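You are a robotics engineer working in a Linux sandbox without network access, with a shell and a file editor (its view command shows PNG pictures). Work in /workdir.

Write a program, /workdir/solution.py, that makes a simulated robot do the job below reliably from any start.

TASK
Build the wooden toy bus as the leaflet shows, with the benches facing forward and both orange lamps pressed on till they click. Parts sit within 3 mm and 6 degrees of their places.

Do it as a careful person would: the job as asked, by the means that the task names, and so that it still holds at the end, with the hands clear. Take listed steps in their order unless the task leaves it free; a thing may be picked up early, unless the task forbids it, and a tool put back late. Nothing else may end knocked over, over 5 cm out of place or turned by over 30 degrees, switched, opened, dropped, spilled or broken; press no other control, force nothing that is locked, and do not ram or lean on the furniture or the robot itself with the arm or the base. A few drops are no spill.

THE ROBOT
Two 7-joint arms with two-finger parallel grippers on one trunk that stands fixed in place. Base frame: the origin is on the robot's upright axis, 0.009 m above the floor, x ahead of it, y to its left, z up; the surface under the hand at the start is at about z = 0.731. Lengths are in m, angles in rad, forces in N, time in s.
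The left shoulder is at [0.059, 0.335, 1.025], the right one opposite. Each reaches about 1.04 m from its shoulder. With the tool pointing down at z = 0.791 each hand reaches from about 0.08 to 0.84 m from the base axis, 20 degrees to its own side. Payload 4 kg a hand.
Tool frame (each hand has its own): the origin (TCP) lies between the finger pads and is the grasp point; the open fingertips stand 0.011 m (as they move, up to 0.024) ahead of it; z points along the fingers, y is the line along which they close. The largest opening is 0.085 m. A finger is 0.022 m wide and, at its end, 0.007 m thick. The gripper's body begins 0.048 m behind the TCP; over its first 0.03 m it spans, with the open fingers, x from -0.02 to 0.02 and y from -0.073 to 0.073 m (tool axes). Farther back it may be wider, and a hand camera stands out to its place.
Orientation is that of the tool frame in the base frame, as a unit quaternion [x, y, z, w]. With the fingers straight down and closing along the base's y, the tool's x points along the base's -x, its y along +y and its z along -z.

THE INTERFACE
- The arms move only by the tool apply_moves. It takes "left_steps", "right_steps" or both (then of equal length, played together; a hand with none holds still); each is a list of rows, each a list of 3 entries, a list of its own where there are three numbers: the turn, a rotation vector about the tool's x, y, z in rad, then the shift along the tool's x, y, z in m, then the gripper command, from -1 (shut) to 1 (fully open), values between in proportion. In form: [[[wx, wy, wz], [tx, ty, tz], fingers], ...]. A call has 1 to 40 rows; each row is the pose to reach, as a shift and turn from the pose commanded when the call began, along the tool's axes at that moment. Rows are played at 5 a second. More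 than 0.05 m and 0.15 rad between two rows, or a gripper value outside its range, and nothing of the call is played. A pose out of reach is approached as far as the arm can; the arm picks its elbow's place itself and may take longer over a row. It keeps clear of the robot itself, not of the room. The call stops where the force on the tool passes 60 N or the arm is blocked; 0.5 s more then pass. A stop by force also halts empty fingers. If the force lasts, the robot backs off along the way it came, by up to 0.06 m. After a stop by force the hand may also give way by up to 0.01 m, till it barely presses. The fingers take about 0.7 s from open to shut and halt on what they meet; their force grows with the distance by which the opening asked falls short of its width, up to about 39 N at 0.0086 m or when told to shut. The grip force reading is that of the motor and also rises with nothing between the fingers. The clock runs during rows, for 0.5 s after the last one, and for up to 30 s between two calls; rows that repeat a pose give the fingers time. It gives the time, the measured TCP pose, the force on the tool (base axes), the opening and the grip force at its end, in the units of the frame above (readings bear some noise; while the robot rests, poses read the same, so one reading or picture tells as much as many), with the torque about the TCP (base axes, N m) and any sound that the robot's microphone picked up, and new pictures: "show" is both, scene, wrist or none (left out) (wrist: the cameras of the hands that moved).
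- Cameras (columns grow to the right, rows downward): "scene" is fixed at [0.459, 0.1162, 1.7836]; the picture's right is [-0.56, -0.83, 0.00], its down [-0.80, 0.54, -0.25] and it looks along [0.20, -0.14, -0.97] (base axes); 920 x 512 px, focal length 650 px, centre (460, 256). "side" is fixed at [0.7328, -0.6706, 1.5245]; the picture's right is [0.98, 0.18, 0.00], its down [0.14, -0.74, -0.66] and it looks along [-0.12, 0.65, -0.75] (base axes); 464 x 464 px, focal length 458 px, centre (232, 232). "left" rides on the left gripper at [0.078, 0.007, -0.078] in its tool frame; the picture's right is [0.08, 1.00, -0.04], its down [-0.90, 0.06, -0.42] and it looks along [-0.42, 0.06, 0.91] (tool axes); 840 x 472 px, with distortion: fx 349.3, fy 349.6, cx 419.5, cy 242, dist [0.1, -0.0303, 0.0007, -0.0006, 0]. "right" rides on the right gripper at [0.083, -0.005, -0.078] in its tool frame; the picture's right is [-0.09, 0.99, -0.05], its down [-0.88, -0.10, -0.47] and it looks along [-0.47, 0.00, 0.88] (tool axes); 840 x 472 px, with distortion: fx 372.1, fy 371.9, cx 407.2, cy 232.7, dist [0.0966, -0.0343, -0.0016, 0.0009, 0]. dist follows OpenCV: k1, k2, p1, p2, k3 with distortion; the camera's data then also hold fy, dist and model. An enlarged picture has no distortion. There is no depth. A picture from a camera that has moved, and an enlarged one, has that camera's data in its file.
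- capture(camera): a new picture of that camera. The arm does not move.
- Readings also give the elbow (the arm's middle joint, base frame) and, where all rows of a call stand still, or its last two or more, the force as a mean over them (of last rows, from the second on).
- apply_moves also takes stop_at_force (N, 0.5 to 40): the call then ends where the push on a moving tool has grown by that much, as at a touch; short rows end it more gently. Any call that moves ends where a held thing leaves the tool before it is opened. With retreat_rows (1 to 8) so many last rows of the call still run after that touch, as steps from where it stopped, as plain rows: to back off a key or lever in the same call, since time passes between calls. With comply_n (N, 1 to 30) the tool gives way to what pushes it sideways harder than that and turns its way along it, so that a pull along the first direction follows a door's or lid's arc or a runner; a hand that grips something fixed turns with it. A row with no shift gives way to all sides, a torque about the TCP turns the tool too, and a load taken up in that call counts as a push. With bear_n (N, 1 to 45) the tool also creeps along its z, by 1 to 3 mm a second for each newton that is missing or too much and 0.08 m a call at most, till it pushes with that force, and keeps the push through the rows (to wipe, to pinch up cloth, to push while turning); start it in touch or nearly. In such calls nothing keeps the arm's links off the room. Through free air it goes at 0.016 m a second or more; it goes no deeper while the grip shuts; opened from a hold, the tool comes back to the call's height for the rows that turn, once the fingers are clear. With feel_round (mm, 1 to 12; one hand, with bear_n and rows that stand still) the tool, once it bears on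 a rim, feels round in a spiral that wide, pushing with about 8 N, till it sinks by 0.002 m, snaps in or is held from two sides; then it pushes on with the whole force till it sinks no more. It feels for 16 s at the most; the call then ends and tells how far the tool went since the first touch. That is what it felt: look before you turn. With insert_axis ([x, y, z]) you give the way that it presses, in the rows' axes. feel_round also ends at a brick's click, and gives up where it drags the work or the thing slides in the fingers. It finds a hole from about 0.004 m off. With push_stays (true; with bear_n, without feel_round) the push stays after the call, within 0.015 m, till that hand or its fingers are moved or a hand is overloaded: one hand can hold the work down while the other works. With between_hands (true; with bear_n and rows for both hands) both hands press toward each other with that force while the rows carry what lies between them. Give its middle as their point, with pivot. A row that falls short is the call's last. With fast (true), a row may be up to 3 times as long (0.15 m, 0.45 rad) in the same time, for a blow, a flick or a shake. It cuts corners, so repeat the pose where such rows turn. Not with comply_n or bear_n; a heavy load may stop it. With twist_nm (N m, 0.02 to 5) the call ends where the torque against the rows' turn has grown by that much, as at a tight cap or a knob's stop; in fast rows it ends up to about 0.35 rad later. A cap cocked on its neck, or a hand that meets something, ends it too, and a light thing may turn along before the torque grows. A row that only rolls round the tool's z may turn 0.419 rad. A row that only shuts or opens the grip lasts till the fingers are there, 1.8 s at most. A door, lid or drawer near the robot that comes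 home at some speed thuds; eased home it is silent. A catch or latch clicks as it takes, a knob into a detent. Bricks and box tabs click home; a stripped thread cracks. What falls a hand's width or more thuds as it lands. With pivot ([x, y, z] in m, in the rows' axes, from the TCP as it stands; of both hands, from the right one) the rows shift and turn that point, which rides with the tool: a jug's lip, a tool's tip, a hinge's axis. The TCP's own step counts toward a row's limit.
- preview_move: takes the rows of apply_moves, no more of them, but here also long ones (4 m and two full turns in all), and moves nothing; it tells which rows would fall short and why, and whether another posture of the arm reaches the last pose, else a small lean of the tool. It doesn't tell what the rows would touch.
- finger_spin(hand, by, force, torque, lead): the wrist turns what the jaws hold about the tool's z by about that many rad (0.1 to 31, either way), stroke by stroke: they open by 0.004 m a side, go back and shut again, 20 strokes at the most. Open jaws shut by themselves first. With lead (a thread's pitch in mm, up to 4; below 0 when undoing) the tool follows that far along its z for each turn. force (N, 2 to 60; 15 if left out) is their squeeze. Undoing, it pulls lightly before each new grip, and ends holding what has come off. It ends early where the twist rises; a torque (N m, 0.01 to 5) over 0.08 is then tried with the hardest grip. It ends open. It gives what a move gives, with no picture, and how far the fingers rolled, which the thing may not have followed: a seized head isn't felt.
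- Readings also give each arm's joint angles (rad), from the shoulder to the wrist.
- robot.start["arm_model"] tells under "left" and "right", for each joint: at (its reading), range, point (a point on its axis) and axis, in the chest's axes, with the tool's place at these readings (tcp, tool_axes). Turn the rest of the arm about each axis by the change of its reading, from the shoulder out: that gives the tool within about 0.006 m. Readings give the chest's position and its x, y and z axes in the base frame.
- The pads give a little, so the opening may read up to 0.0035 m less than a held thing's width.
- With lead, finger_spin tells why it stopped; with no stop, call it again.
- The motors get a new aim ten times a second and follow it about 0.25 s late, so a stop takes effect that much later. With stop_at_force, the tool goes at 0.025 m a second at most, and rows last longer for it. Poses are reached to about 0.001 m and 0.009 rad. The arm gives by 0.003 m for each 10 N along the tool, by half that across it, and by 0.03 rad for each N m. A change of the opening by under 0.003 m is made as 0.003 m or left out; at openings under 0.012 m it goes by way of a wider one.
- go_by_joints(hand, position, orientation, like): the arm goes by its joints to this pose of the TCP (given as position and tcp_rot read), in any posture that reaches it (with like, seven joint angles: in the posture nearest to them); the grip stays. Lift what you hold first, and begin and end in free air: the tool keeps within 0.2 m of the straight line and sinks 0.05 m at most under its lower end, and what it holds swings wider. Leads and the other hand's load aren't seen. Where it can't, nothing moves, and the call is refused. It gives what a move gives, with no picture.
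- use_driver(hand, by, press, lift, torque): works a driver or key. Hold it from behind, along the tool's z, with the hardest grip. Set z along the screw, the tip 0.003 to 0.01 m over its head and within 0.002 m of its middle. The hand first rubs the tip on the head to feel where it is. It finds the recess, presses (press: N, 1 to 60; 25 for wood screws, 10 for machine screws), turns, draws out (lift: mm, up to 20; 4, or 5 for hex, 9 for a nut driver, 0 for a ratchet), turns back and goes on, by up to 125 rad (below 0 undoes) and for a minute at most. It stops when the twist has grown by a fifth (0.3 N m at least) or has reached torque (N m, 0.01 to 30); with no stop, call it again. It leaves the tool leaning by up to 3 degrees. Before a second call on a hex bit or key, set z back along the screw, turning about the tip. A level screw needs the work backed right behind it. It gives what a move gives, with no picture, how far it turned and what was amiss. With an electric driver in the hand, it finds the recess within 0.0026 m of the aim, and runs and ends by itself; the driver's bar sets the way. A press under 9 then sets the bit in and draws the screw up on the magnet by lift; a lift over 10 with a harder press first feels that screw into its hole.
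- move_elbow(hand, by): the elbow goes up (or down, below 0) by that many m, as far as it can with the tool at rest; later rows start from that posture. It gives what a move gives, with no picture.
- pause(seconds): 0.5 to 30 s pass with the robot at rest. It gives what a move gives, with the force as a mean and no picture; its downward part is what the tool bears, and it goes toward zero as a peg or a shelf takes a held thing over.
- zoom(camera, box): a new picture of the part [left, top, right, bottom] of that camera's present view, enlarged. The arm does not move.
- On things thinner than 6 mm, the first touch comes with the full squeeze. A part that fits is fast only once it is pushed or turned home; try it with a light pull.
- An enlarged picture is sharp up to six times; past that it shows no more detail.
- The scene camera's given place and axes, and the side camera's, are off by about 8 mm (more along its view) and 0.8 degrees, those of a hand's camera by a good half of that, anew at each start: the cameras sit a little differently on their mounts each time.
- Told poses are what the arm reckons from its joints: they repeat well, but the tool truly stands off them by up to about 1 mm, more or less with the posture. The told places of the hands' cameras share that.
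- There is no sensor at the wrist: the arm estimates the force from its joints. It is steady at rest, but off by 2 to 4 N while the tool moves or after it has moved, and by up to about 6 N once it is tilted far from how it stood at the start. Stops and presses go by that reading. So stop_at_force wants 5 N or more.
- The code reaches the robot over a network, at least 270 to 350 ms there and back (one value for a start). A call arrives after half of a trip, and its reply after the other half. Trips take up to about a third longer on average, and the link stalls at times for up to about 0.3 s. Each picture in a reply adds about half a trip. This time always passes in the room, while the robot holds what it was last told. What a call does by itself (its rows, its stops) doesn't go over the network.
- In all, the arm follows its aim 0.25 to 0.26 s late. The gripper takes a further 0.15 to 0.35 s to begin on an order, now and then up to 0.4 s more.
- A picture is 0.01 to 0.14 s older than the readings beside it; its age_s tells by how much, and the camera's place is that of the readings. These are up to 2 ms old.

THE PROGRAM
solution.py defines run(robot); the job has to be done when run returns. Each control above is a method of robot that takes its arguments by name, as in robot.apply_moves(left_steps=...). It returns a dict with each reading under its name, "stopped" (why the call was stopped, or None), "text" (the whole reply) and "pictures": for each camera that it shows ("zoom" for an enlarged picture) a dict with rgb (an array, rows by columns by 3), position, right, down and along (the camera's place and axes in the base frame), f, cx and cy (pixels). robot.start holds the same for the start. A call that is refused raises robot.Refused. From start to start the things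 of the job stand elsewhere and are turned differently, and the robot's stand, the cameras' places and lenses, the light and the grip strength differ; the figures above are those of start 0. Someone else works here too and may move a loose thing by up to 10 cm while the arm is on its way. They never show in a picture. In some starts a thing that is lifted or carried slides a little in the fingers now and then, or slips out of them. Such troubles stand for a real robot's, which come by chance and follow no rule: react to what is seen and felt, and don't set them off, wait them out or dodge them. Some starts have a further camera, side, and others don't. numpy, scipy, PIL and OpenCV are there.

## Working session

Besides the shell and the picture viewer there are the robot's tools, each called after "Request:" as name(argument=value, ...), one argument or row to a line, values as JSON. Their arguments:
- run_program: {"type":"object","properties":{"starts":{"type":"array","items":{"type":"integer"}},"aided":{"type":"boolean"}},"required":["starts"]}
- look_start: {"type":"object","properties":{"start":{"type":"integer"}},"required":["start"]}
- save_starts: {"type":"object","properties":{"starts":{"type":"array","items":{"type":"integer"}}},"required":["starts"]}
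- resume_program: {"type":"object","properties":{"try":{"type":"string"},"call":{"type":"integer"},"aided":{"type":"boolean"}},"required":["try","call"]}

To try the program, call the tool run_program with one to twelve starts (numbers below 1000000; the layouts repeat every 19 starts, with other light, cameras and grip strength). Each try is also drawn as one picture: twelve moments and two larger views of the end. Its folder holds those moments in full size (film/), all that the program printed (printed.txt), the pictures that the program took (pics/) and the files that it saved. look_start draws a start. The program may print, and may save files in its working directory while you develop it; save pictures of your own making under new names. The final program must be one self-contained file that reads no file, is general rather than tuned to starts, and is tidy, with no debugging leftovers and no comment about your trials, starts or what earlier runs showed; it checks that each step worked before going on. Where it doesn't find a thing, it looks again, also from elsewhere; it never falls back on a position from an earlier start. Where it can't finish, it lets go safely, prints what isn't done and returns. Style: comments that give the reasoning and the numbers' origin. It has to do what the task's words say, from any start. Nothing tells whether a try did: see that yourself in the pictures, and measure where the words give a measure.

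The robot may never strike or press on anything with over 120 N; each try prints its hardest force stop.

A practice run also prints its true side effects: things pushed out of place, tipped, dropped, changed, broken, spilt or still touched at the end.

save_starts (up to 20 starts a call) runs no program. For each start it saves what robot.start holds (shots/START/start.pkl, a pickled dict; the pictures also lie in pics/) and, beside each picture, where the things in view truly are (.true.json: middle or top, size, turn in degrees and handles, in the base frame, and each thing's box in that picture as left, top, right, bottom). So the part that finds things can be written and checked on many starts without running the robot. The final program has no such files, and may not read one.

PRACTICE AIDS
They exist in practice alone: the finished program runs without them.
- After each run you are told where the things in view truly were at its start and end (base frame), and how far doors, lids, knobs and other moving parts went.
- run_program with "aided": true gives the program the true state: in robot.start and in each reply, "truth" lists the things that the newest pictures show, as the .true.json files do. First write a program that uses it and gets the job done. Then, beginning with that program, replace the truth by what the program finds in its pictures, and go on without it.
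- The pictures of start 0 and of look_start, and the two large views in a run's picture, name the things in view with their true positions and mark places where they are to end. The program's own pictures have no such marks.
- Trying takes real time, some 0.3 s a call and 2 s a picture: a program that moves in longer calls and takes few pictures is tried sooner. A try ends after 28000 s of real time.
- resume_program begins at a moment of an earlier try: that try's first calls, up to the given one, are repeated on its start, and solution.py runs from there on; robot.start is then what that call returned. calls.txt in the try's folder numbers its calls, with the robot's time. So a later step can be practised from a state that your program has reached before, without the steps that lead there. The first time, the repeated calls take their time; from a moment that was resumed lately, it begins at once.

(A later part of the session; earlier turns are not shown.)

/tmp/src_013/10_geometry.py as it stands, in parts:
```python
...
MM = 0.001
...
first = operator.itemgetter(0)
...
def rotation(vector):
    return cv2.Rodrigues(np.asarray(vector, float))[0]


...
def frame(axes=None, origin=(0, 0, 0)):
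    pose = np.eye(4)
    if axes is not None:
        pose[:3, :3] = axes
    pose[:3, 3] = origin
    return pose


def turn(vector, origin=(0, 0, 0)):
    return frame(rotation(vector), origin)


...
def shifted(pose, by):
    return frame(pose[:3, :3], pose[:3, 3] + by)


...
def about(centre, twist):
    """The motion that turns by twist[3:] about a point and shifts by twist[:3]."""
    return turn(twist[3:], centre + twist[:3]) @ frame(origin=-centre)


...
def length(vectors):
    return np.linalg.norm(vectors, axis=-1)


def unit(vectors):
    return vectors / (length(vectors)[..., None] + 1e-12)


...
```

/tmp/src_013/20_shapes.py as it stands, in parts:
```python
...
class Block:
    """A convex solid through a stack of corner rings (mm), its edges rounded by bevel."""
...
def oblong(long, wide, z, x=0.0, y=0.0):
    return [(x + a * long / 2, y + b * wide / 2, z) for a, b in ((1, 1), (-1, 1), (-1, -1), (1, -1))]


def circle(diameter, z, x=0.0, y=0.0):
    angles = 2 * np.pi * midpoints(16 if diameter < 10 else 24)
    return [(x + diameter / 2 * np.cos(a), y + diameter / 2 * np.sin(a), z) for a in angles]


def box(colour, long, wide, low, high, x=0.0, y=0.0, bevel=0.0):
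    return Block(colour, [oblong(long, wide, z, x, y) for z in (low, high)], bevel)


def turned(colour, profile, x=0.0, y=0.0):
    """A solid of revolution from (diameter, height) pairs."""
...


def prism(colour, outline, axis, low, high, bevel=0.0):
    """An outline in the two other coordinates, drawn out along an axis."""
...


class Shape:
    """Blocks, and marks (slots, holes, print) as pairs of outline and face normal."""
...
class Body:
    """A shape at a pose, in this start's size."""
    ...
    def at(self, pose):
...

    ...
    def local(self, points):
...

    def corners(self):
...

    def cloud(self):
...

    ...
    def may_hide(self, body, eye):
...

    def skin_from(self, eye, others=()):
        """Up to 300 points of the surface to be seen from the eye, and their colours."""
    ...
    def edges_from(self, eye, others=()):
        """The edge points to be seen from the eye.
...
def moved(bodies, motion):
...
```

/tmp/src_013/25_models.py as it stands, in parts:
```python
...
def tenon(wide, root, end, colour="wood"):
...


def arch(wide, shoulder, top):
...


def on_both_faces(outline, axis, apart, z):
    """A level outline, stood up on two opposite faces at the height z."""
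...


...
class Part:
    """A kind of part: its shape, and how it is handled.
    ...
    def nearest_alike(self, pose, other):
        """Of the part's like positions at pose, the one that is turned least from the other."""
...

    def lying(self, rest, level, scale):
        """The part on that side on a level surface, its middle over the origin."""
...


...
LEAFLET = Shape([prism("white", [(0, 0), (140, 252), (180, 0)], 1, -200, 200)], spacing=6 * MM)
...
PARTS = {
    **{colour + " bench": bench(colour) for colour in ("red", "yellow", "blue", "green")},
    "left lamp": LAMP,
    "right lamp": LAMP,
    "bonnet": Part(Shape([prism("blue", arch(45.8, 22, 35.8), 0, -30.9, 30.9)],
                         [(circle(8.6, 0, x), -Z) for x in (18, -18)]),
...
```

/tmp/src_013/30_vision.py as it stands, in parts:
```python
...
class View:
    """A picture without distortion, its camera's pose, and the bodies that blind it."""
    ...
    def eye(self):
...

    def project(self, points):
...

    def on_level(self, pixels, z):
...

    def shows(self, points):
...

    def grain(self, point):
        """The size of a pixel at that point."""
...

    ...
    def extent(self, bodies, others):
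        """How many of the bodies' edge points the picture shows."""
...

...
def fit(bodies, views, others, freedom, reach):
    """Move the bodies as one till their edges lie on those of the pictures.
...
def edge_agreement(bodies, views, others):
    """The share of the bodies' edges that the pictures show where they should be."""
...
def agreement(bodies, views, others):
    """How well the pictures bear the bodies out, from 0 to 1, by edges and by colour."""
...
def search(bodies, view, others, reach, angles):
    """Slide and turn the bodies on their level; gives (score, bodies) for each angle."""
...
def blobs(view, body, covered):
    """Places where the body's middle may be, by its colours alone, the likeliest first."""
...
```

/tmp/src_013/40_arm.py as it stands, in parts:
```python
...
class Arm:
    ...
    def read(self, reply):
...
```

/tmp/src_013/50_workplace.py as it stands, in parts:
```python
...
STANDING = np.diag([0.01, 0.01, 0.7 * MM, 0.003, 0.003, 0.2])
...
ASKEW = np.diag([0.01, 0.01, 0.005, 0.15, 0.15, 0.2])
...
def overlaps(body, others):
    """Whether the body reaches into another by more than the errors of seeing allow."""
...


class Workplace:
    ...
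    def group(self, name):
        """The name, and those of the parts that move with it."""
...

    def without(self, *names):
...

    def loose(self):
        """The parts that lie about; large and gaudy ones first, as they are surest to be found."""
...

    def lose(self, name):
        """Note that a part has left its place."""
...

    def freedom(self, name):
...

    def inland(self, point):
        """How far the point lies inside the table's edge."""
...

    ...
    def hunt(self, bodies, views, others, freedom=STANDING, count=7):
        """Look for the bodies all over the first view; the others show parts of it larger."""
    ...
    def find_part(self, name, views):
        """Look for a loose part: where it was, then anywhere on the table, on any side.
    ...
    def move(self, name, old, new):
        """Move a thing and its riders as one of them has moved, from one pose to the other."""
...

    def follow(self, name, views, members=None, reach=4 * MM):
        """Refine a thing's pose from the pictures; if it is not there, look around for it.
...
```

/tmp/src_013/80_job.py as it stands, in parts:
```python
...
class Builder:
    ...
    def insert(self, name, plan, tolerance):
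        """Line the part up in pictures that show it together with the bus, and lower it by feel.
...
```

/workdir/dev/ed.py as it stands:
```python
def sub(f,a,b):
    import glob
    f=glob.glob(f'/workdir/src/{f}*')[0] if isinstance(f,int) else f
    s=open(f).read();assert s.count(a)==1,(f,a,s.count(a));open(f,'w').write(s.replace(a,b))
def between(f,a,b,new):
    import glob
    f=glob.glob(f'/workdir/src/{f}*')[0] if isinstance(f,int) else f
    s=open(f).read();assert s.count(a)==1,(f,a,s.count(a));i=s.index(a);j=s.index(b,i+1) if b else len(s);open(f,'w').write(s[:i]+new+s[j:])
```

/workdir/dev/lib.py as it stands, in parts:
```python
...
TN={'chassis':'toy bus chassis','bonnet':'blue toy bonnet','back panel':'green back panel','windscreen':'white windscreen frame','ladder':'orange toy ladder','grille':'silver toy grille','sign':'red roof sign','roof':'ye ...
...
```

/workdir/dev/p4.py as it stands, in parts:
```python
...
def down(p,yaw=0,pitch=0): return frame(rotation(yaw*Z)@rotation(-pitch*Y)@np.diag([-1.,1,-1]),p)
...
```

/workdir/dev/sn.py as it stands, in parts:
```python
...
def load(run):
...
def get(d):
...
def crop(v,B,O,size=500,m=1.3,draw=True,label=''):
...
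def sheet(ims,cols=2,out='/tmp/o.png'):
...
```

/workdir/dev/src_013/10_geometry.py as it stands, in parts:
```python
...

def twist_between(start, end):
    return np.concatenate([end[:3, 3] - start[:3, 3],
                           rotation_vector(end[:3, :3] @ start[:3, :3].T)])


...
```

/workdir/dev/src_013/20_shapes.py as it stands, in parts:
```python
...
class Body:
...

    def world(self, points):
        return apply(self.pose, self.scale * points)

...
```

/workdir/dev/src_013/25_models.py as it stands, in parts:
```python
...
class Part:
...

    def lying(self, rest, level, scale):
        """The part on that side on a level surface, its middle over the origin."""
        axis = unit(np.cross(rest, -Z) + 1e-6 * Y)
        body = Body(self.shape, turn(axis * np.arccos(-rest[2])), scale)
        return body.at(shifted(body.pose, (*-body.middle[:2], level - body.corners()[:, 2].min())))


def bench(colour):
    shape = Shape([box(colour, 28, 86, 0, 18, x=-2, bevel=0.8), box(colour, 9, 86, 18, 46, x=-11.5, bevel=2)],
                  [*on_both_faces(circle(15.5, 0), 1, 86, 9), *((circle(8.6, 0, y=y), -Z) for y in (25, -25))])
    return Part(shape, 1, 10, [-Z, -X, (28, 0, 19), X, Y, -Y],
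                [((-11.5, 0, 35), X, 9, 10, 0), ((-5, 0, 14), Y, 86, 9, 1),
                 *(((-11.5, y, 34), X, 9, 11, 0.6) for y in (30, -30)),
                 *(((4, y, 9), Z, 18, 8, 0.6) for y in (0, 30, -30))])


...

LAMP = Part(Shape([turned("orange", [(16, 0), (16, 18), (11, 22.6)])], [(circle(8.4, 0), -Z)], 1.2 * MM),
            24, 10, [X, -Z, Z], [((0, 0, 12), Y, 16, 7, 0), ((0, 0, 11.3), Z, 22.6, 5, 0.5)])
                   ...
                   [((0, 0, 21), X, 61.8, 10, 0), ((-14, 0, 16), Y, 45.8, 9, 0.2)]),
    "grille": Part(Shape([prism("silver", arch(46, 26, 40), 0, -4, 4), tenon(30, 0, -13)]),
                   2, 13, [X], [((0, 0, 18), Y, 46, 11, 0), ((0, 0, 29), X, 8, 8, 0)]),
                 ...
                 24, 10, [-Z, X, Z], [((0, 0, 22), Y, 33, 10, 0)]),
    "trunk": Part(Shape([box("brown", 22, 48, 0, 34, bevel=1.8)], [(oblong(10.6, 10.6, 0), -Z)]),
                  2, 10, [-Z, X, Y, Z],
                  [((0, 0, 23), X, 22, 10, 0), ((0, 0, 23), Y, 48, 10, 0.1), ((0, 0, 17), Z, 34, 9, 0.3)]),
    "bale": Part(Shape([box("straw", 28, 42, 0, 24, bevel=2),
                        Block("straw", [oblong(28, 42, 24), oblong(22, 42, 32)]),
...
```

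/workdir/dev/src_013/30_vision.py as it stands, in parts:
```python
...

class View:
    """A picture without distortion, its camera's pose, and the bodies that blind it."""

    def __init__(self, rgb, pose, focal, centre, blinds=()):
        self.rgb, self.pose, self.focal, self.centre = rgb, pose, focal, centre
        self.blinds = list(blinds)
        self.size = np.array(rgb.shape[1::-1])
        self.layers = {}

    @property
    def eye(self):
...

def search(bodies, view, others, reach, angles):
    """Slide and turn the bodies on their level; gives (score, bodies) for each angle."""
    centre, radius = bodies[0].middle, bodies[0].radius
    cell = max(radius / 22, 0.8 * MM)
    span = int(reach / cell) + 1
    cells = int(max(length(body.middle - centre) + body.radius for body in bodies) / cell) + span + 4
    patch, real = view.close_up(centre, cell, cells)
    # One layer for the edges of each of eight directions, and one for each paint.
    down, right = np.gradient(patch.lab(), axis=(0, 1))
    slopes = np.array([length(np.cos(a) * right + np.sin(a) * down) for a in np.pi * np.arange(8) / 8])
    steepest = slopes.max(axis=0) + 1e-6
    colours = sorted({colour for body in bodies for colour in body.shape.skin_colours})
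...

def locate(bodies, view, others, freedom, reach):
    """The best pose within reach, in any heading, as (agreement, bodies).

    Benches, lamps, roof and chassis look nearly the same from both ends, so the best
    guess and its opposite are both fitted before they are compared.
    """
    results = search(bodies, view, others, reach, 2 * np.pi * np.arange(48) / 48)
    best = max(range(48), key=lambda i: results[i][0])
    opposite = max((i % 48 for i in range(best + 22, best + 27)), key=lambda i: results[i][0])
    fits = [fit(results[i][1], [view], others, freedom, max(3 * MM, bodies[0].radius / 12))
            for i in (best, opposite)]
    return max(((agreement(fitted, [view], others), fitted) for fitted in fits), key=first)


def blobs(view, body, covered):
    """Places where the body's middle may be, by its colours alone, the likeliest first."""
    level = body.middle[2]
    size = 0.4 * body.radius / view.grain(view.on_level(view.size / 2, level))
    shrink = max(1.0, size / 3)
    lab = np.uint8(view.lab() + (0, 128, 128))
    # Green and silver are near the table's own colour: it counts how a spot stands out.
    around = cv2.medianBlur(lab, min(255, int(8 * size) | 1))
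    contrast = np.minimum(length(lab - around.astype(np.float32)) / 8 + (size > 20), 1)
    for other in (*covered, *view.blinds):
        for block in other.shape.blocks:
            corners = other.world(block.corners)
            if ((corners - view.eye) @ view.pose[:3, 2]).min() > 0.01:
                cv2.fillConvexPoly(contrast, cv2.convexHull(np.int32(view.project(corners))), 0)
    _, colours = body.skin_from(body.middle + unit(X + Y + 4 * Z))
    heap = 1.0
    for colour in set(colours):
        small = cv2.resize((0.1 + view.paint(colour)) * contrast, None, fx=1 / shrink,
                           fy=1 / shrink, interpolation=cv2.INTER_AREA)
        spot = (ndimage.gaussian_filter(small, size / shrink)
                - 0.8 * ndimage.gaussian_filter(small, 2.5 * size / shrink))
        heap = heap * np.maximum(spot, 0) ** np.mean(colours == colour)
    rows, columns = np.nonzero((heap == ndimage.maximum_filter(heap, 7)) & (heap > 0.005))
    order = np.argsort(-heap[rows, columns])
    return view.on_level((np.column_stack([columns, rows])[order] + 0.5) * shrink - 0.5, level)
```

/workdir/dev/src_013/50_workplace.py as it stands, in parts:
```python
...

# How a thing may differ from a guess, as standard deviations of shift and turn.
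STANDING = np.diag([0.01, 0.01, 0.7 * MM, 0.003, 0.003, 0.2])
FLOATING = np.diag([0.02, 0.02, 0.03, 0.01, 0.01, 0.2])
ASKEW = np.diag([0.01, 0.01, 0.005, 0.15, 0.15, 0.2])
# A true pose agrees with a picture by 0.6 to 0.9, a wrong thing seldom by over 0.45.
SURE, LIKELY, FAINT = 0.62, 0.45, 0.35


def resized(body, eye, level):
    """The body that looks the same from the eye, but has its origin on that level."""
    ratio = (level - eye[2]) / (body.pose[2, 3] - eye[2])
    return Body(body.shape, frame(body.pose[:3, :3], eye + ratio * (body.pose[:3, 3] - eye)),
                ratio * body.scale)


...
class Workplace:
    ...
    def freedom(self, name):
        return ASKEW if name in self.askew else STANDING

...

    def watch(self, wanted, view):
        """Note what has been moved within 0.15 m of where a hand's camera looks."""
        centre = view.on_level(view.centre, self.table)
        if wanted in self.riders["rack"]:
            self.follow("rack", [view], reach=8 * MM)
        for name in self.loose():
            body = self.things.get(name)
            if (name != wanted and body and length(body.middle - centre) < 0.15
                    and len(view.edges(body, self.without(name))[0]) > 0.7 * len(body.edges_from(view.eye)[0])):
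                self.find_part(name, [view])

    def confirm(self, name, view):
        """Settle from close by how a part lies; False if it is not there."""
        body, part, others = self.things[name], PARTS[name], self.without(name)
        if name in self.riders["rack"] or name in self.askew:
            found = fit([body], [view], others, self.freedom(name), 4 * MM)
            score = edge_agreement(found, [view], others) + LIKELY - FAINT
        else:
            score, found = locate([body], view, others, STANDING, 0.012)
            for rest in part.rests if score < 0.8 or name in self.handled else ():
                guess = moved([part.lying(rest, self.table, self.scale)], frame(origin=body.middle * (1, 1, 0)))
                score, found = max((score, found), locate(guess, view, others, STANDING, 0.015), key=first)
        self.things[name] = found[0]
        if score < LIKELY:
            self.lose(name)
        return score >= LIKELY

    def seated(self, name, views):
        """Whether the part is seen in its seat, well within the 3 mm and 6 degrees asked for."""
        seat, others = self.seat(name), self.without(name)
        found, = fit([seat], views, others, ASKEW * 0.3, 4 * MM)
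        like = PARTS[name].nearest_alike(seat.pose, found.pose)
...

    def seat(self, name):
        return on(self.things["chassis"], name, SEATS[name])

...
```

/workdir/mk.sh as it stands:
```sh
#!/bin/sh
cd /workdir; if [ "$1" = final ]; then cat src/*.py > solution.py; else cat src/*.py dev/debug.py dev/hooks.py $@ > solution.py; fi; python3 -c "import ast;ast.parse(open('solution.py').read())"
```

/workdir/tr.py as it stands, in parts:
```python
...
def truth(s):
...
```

View /tmp/o.png

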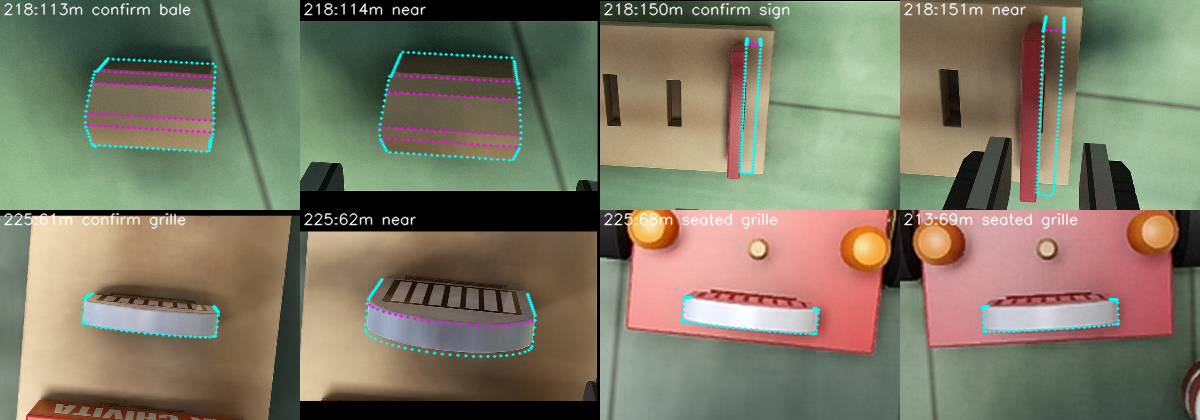

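```bash
cd /workdir && cat > /tmp/a.py <<'EOF'
import sys;sys.path.insert(0,'/workdir/dev')
from sn import *
T=truth(4);k=T['toy bus chassis']['size'][0]/.286
for n,t in TN.items():
    if t in T and n in PARTS and 'bench' not in n: print(n,np.array(T[t]['size'])/k*1e3,np.ptp(PARTS[n].shape.corners,axis=0)*1e3,(np.array(T[t]['foot_top_z'])-T['yellow toy roof']['foot_top_z'][0])/k*1e3)
ims=[]
for name in ('grille','bale','left lamp'):
  for r in ('013_start209','013_start211','013_start213','013_start217'):
    S=load(r);d=[d for d in S.values() if d['tag']=='grip' and d['bodies'][0][0]==name][0];v,B,O=get(d);ims.append(crop(v,B,O,300,1.3,False,f"{r[-3:]}:{d['k']}"))
sheet(ims,4)
EOF
python3 /tmp/a.py
```

```text
bonnet [62. 46. 36.] [61.8 45.8 35.8] [ 0. 36.]
back panel [ 86.   8. 105.] [  8.  86. 105.] [  7. 112.]
windscreen [ 86.   8. 105.] [  8.  86. 105.] [  7. 112.]
ladder [ 50.   8. 113.] [  8.  50. 113.] [  6. 119.]
grille [46.  8. 53.] [ 8. 46. 53.] [ 7. 60.]
sign [80.  8. 34.] [ 8. 80. 34.] [12. 46.]
roof [246. 100.  24.] [246. 100.  24.] [ 0. 24.]
drum [32. 32. 34.] [32.92 32.92 34.3 ] [ 0. 34.]
trunk [22. 48. 34.] [22. 48. 34.] [ 0. 34.]
bale [28. 44. 39.] [28. 44. 39.] [ 0. 39.]
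churn [30. 30. 45.] [29.74 29.74 45.  ] [ 0. 45.]
```

View /tmp/o.png

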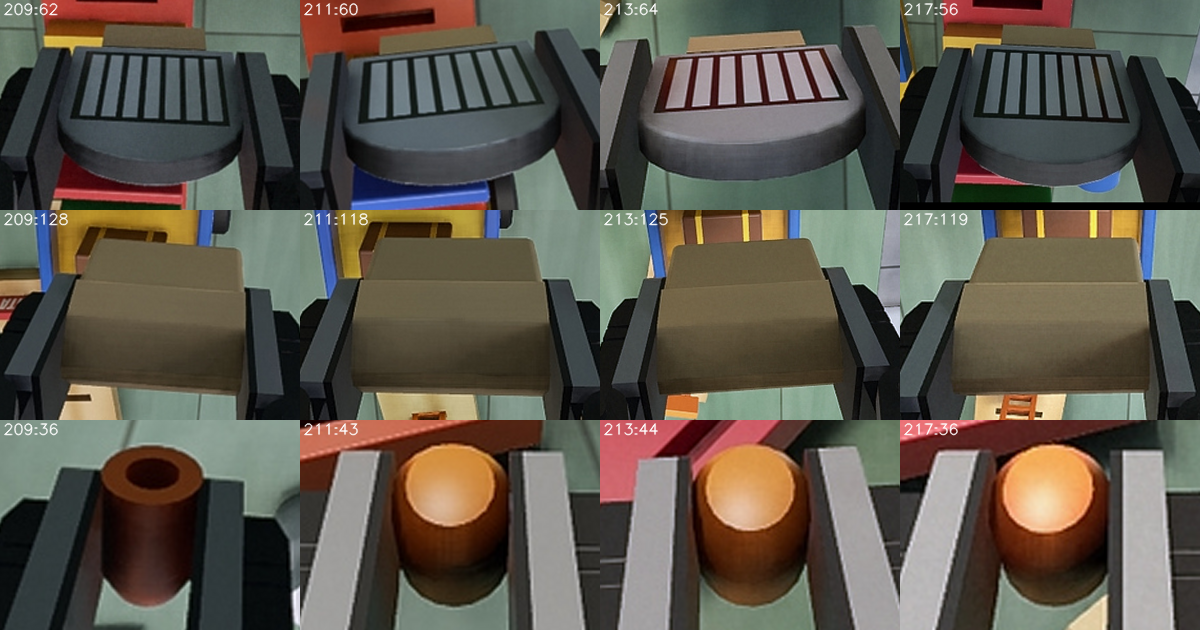

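```bash
cd /workdir && cat > dev/refine.py <<'EOF'
from sn import *
import time
M={
'grille':(lambda p:Shape([prism("silver", arch(46, p[0], 40), 0, -4, 4,p[1]), tenon(30, 0, -13)],on_both_faces(oblong(p[2],p[3],0),0,8,p[4])),[24,.5,36,24,15]),
'bale':(lambda p:Shape([box("straw", 28, p[3], 0, p[0], bevel=p[1]),prism("straw",[(p[2],p[0]),(0,39),(-p[2],p[0])],1,-22,22)],[(oblong(10.6, 10.6, 0), -Z)]),[26,1.5,14,43]),
'left lamp':(lambda p:Shape([turned("orange", [(p[0], 0), (p[0], p[1]), (p[2], p[3])])], [(circle(8.4, 0), -Z),(circle(p[2],p[3]),Z)], 1.2 * MM),[16,18,11,22.6]),
'churn':(lambda p:Shape([turned("silver", [(30, 0), (30, p[0]), (p[1], p[2])]), turned("silver", [(p[1], p[2]), (p[1], p[3])]),turned("silver", [(p[4], p[3]), (p[4], 45)])], [(circle(14.6, 0), -Z)]),[28,18,36,41,22]),
'drum':(lambda p:Shape([turned("red", [(p[0], 0), (p[0], p[1])]), turned("white", [(p[2], p[1]), (p[2], p[3])])],[(circle(14.6, 0), -Z)]),[32,31,33.2,34.3]),
'trunk':(lambda p:Shape([box("brown", p[0], p[1], 0, p[2], bevel=p[3])], [(oblong(10.6, 10.6, 0), -Z)]),[22,48,34,1.8]),
'bonnet':(lambda p:Shape([prism("blue", arch(p[1], p[0], p[2]), 0, -p[3], p[3])],[(circle(8.6, 0, x), -Z) for x in (18, -18)]),[22,45.8,35.8,30.9]),
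}
R=[load(r.split('/')[-1]) for r in sorted(glob.glob('/workdir/runs/013*'))]
for name in sys.argv[1:]:
    f,p=M[name];p=np.array(p,float);D=[]
    for S in R:
        for tag in('confirm','near','grip','seated'):
            D+=[(tag,*get(d)) for d in S.values() if d['tag'].startswith(tag) and d['bodies'] and d['bodies'][0][0]==name][-1:]
    D=[(t,v,B[0],[o for o in O if o.may_hide(B[0],v.eye)]) for t,v,B,O in D]
    def sc(sh):
        return np.array([edge_agreement(fit([Body(sh,b.pose,b.scale)],[v],O,ASKEW*.3 if t=='grip' else STANDING*.5,1.6*MM),[v],O) for t,v,b,O in D])
    s0=sc(PARTS[name].shape);best=sc(f(p)).mean();t0=time.time()
    for step in(1.5,.6,.3):
        for i in range(len(p)):
            for w in(1,-1):
                ok=False
                while time.time()-t0<130:
                    q=p.copy();q[i]+=w*step
                    if q[i]<0: break
                    s=sc(f(q)).mean()
                    if s<=best+.001: break
                    best,p,ok=s,q,True
                if ok: break
    print(name,s0.reshape(-1,4).mean(0),'->',sc(f(p)).reshape(-1,4).mean(0),p,round(time.time()-t0),flush=True)
EOF
(timeout 570 python3 dev/refine.py grille bale trunk > /tmp/p1.txt 2>&1 & timeout 570 python3 dev/refine.py 'left lamp' churn drum bonnet > /tmp/p2.txt 2>&1; wait; cat /tmp/p1.txt /tmp/p2.txt)
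```

```text
grille [0.79 0.81 0.8  0.86] -> [0.91 0.95 0.91 0.85] [24.6  0.5 38.1 24.6 16.5] 9
bale [0.84 0.87 0.77 0.76] -> [0.73 0.63 0.67 0.69] [26.   1.5 11.9 42.4] 8
trunk [0.83 0.82 0.8  0.75] -> [0.87 0.86 0.79 0.77] [22.  47.7 33.7  1.8] 10
Traceback (most recent call last):
  File "/workdir/dev/refine.py", line 29, in <module>
    s=sc(f(q)).mean()
         ~^^^
  File "/workdir/dev/refine.py", line 6, in <lambda>
    'left lamp':(lambda p:Shape([turned("orange", [(p[0], 0), (p[0], p[1]), (p[2], p[3])])], [(circle(8.4, 0), -Z),(circle(p[2],p[3]),Z)], 1.2 * MM),[16,18,11,22.6]),
                                 ~~~~~~^^^^^^^^^^^^^^^^^^^^^^^^^^^^^^^^^^^^^^^^^^^^^^^^^^^
  File "/workdir/src/20_shapes.py", line 83, in turned
    return Block(colour, [circle(diameter, z, x, y) for diameter, z in profile])
  File "/workdir/src/20_shapes.py", line 14, in __init__
    rings = np.array(rings, float) * MM
            ~~~~~~~~^^^^^^^^^^^^^^
ValueError: setting an array element with a sequence. The requested array has an inhomogeneous shape after 1 dimensions. The detected shape was (3,) + inhomogeneous part.
```

```bash
cd /workdir && sed -i 's/if q\[i\]<0: break/if q[i]<0 or "lamp" in name and q[i]<10: break/' dev/refine.py && timeout 570 python3 dev/refine.py 'left lamp' churn drum bonnet; cat > /tmp/a.py <<'EOF'
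import sys;sys.path.insert(0,'/workdir/dev')
from sn import *
ims=[];C=[]
for r in sorted(glob.glob('runs/013*')):
    S=load(r[5:])
    for d in S.values():
        for n,p,s in d['bodies']+d['others']:
            if n=='bale':
                b=Body(PARTS[n].shape,p,s);e=d['pose'][:3,3];u=unit(b.local(e));v=View(np.zeros((472,840,3)),d['pose'],d['f'],d['c'])
                if v.shows(b.corners()).all() and length(e-b.middle)<.4: C.append((abs(u[1])**3/v.grain(b.middle),d,b,r))
C.sort(key=lambda c:-c[0])
for _,d,b,r in C[:12:3]:
    v,B,O=get(d);ims+=[crop(v,[b],[],300,1.3,False,f"{r[-3:]}:{d['k']}"),crop(v,[b],[],300,1.3)]
sheet(ims,4)
EOF
python3 /tmp/a.py
```

```text
left lamp [0.88 0.88 0.76 0.78] -> [0.96 0.96 0.88 0.88] [16.  17.4 11.3 22.6] 8
churn [0.83 0.85 0.83 0.8 ] -> [0.83 0.85 0.83 0.8 ] [28. 18. 36. 41. 22.] 10
drum [0.88 0.89 0.84 0.83] -> [0.9  0.9  0.84 0.81] [32.3 31.  33.2 34.3] 7
bonnet [0.93 0.93 0.88 0.9 ] -> [0.93 0.93 0.88 0.9 ] [22.  45.8 35.8 30.9] 9
```

View /tmp/o.png

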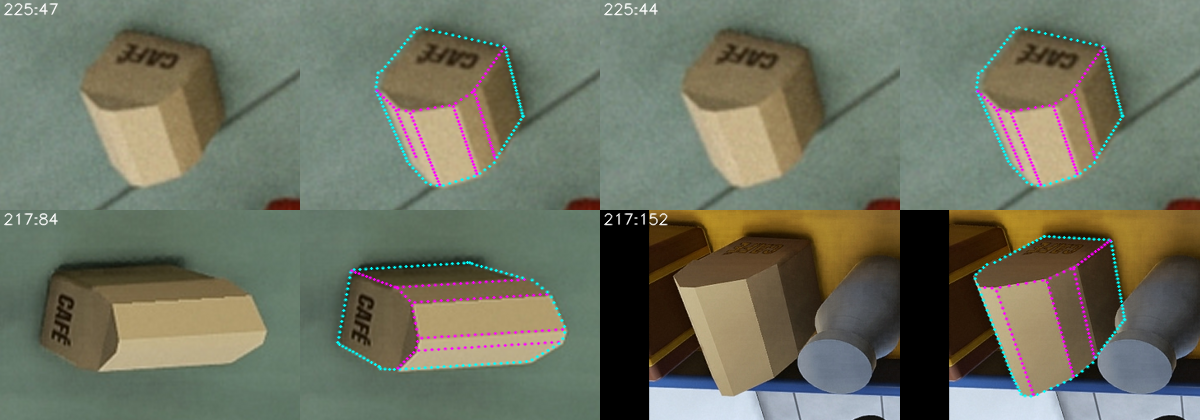

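```bash
cd /workdir && python3 - <<'EOF'
import re
s=open('dev/refine.py').read()
i=s.index("'bale':");j=s.index("'left lamp':")
s=s[:i]+"""'bale':(lambda p:Shape([Block("straw",[oblong(p[0],p[1],0),oblong(28,p[2],p[3]),oblong(28,p[2],p[4]),oblong(p[5],p[6],p[7])]),Block("straw",[oblong(p[5],p[6],p[7]),oblong(p[8],p[9],39)])],[(oblong(10.6, 10.6, 0), -Z)]),[25,40,43,3,23,22,42,32,3,44]),
"""+s[j:]
s=s.replace("for step in(1.5,.6,.3)","for step in(1.5,1,.6,.6,.3)")
open('dev/refine.py','w').write(s)
EOF
timeout 500 python3 dev/refine.py bale
```

```text
bale [0.84 0.87 0.77 0.76] -> [0.9 0.9 0.8 0.8] [27.1 40.  41.2  7.5 23.  22.  42.  32.   3.9 44. ] 34
```

```bash
cd /workdir && cat > /tmp/e.py <<'EOF'
exec(open('dev/ed.py').read())
# models
sub(25,'''LAMP = Part(Shape([turned("orange", [(16, 0), (16, 18), (11, 22.6)])], [(circle(8.4, 0), -Z)], 1.2 * MM),''',
'''LAMP = Part(Shape([turned("orange", [(16, 0), (16, 17.4), (11.3, 22.6)])],
                  [(circle(8.4, 0), -Z), (circle(11.3, 22.6), Z)], 1.2 * MM),''')
sub(25,'''Shape([prism("silver", arch(46, 26, 40), 0, -4, 4), tenon(30, 0, -13)]),''','''Shape([prism("silver", arch(46, 24.6, 40), 0, -4, 4, bevel=0.5), tenon(30, 0, -13)],
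                         on_both_faces(oblong(38, 24.6, 0), 0, 8, 16.5)),''')
between(25,'''    "bale": Part(''','''                       [(oblong(10.6, 10.6, 0), -Z)]),
                 2, 10, [-Z, X, Y],''','''    "bale": Part(Shape([Block("straw", [oblong(27, 40, 0), oblong(28, 41.6, 7.5), oblong(28, 41.6, 23),
                                        oblong(22, 41.6, 32)]),
                        Block("straw", [oblong(22, 41.6, 32), oblong(4, 44, 39)])],
''')
sub(25,'box("brown", 22, 48, 0, 34, bevel=1.8)','box("brown", 22, 47.7, 0, 33.7, bevel=1.8)')
between(25,'    def lying','def bench','''    def lying(self, rest, level, scale):
        """The part on that side on a level surface, its middle over the origin."""
        body = Body(self.shape, tipped(rest), scale)
        return body.at(shifted(body.pose, (*-body.middle[:2], level - body.corners()[:, 2].min())))


''')
sub(10,'''def twist_between''','''def tipped(direction):
    """The shortest turn that makes the direction point down."""
    return turn(unit(np.cross(direction, -Z) + 1e-6 * Y) * np.arccos(-direction[2]))


def twist_between''')
sub(20,'''    def world(self, points):''','''    def centred(self, point, spin=np.eye(4)):
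        """The body with its middle at the point, and turned about it."""
        return self.at(frame(spin[:3, :3], point) @ shifted(self.pose, -self.middle))

    def world(self, points):''')
# vision
sub(30,'def search(bodies, view, others, reach, angles):','def search(bodies, view, others, reach, angles, fineness=22):')
sub(30,'cell = max(radius / 22, 0.8 * MM)','cell = max(radius / fineness, 0.8 * MM)')
between(30,'def locate(','def blobs','''def best_fits(guesses, views, others, freedom, reach):
    """Each guess fitted, as (agreement, bodies), the best first."""
    fits = [fit(guess, views, others, freedom, reach) for guess in guesses]
    return sorted(((agreement(found, views, others), found) for found in fits), key=first, reverse=True)


def locate(bodies, view, others, freedom, reach):
    """The best pose within reach, in any heading, as (agreement, bodies).

    Benches, lamps, roof and chassis look nearly the same from both ends, so the best
    guess and its opposite are both fitted before they are compared.
    """
    results = search(bodies, view, others, reach, 2 * np.pi * np.arange(48) / 48)
    best = max(range(48), key=lambda i: results[i][0])
    opposite = max((i % 48 for i in range(best + 22, best + 27)), key=lambda i: results[i][0])
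    return best_fits([results[best][1], results[opposite][1]], [view], others, freedom,
                     max(3 * MM, bodies[0].radius / 12))[0]


def locate_askew(body, views, others):
    """The best pose near the body's at any angle, from several views, as (agreement, bodies)."""
    # The golden angle spreads directions evenly over a sphere.
    tilts = [tipped(rotation(2.4 * i * Z) @ (np.sqrt(1 - z * z), 0, z))
             for i, z in enumerate(np.linspace(-1, 1, 50))]
    reach, angles, guesses = max(3 * MM, body.radius / 6), np.arange(16) * np.pi / 8, []
    for view in views:
        rough = [result for tilt in tilts for result in
                 search([body.centred(body.middle, tilt)], view, [], 0.025, angles, fineness=10)]
        rough = [bodies for _, bodies in sorted(rough, key=first)[-25:]]
        # One view leaves the distance open; the others settle it.
        for _, (found,) in best_fits(rough, [view], [], TUMBLED, reach)[:3]:
            sight = unit(found.middle - view.eye)
            guesses.append(max(([found.centred(found.middle + step * MM * sight)] for step in range(-30, 31, 2)),
                               key=lambda trial: agreement(trial, views, [])))
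    _, (found,) = best_fits(guesses, views, others, TUMBLED, reach)[0]
    flips = [turn(angle * axis) for axis in found.pose[:3, :3].T for angle in np.pi * np.array([0.5, 1, 1.5])]
    return best_fits([[found.centred(found.middle, flip)] for flip in (np.eye(4), *flips)],
                     views, others, TUMBLED, reach)[0]


''')
sub(30,'''def blobs(view, body, covered):
    """Places where the body's middle may be, by its colours alone, the likeliest first."""
''','''def blobs(view, body, others, on_top=False):
    """Places where the body's middle may be, by its colours alone, the likeliest first.

    It is sought beside the other bodies, or also on top of them where their colour differs.
    """
    _, colours = body.skin_from(body.middle + unit(X + Y + 4 * Z))
    own = collections.Counter(colours).most_common(1)[0][0]
''')
sub(30,'''    for other in (*covered, *view.blinds):
        for block in other.shape.blocks:
            corners = other.world(block.corners)
            if ((corners - view.eye) @ view.pose[:3, 2]).min() > 0.01:
                cv2.fillConvexPoly(contrast, cv2.convexHull(np.int32(view.project(corners))), 0)
    _, colours = body.skin_from(body.middle + unit(X + Y + 4 * Z))
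''','''    for other in (*others, *view.blinds):
        for block in other.shape.blocks:
            corners = other.world(block.corners)
            if (((corners - view.eye) @ view.pose[:3, 2]).min() > 0.01
                    and (not on_top or block.colour == own or other.shape is LEAFLET)):
                cv2.fillConvexPoly(contrast, cv2.convexHull(np.int32(view.project(corners))), 0)
''')
between(50,'# How a thing may differ from a guess','def resized','')
sub(30,'''

class View:''','''
# How a thing may differ from a guess, as standard deviations of shift and turn.
SNUG = np.diag([0.5 * MM, 0.5 * MM, 0.5 * MM, 0.01, 0.01, 0.01])
STANDING = np.diag([0.01, 0.01, 0.7 * MM, 0.003, 0.003, 0.2])
FLOATING = np.diag([0.02, 0.02, 0.03, 0.01, 0.01, 0.2])
ASKEW = np.diag([0.005, 0.005, MM, 0.04, 0.04, 0.06])
TUMBLED = np.diag([0.01, 0.01, 0.01, 0.3, 0.3, 0.3])
# A true pose agrees with a picture by 0.6 to 0.9, a wrong thing seldom by over 0.45.
SURE, LIKELY, FAINT = 0.62, 0.45, 0.35


class View:''')
between(50,'    def watch(','    def seat(self','''    def suspects(self, name, view):
        """Spots of the part's colour, each where its line of sight meets a thing or the table."""
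        part, others = PARTS[name], self.without(name)
        surfaces = cKDTree(np.vstack([body.cloud() for body in others]))
        levels = self.table + np.arange(0.2, 0.01, -0.005)[:, None]
        for place in blobs(view, part.lying(part.rests[0], self.table, self.scale), others, on_top=True):
            if self.inland(place) > 0:
                line = view.on_level(view.project(place), levels)
                yield next(iter(line[surfaces.query(line)[0] < 0.01]), line[-1])

    def find_askew(self, name, spot, views):
        """Look for a part that may have come to rest on other things, at any angle."""
        others = [body for body in self.without(name) if length(body.middle - spot) < body.radius + 0.15]
        score, (found,) = locate_askew(Body(PARTS[name].shape, np.eye(4), self.scale).centred(spot), views, others)
        if score < LIKELY + 0.1 or overlaps(found, others):
            return False
        self.things[name] = found
        self.askew.add(name)
        return True

    def settle(self, name, view):
        """Refit a part that does not lie flat. In the rack's slots, parts lean by up to 5 degrees."""
        body = self.things[name]
        across, along, _ = body.pose[:3, :3].T
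        foot = body.world(body.shape.corners[:, 2].min() * Z)
        guesses = [moved([body], about(foot, np.concatenate([shift * across, lean * along])))
                   for shift in (0, 0.006, -0.006) for lean in (0, 0.08, -0.08)]
        return best_fits(guesses, [view], self.without(name), ASKEW, 4 * MM)[0]

    def watch(self, wanted, view):
        """Note what has been moved within 0.15 m of where a hand's camera looks."""
        centre = view.on_level(view.centre, self.table)
        if wanted in self.riders["rack"]:
            self.follow("rack", [view], reach=8 * MM)
            for name in self.riders["rack"]:
                score, (found,) = self.settle(name, view)
                if score > SURE:
                    self.things[name] = found
        for name in self.loose():
            body = self.things.get(name)
            if (name != wanted and body and length(body.middle - centre) < 0.15
                    and view.extent([body], self.without(name)) > 0.7 * len(body.edges_from(view.eye)[0])):
                self.find_part(name, [view])

    def confirm(self, name, view):
        """Settle from close by how a part lies; False if it is not there."""
        body, part, others = self.things[name], PARTS[name], self.without(name)
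        if self.freedom(name) is ASKEW:
            score, found = self.settle(name, view)
        else:
            score, found = locate([body], view, others, STANDING, 0.012)
            for rest in part.rests if score < 0.8 or name in self.handled else ():
                guess = moved([part.lying(rest, self.table, self.scale)], frame(origin=body.middle * (1, 1, 0)))
                score, found = max((score, found), locate(guess, view, others, STANDING, 0.015), key=first)
        self.things[name] = found[0]
        if score < LIKELY:
            self.lose(name)
        return score >= LIKELY

    def seated(self, name, views):
        """Whether the part is seen in its seat, well within the 3 mm and 6 degrees asked for."""
        seat, others = self.seat(name), self.without(name)
        snug, free = (fit([seat], views, others, *leeway) for leeway in ((SNUG, 2 * MM), (TUMBLED / 3, 6 * MM)))
        found, = max(snug, free, key=lambda pose: edge_agreement(pose, views, others) + 0.1 * (pose is snug))
        like = PARTS[name].nearest_alike(seat.pose, found.pose)
        right = length(found.middle - seat.middle) < 2.3 * MM and length(twist_between(like, found.pose)[3:]) < 0.08
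        self.things[name] = seat if right else found
        self.askew.add(name)
        if edge_agreement([found], views, others) < LIKELY:
            self.lose(name)
            return False
        return right

''')
sub(50,'''        return ASKEW if name in self.askew else STANDING''','''        return ASKEW if name in self.askew or name in self.riders["rack"] else STANDING''')
sub(50,'''        if score < LIKELY:
            bodies, others = [self.things[member] for member in self.group(name)], self.without(*self.group(name))
            score, found = locate(bodies, views[-1], others, STANDING, min(0.11, 1.5 * bodies[0].radius))
        if score < LIKELY:
            score, found = self.hunt(bodies, views[-1:], others, count=3)
        if score >= LIKELY:
            self.move(name, bodies[0].pose, found[0].pose)
        return score''','''        results = [(score, found, bodies)]
        bodies, others = [self.things[member] for member in self.group(name)], self.without(*self.group(name))
        if score < SURE:
            score, found = locate(bodies, views[-1], others, STANDING, min(0.11, 1.5 * bodies[0].radius))
            results.append((score - 0.05, found, bodies))
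        if max(results, key=first)[0] < LIKELY:
            results.append((*self.hunt(bodies, views[-1:], others, count=3), bodies))
        score, found, bodies = max(results, key=first)
        if score >= LIKELY:
            self.move(name, bodies[0].pose, found[0].pose)
        return score''')
EOF
python3 /tmp/e.py && ./mk.sh
```

```text
(no output)
```

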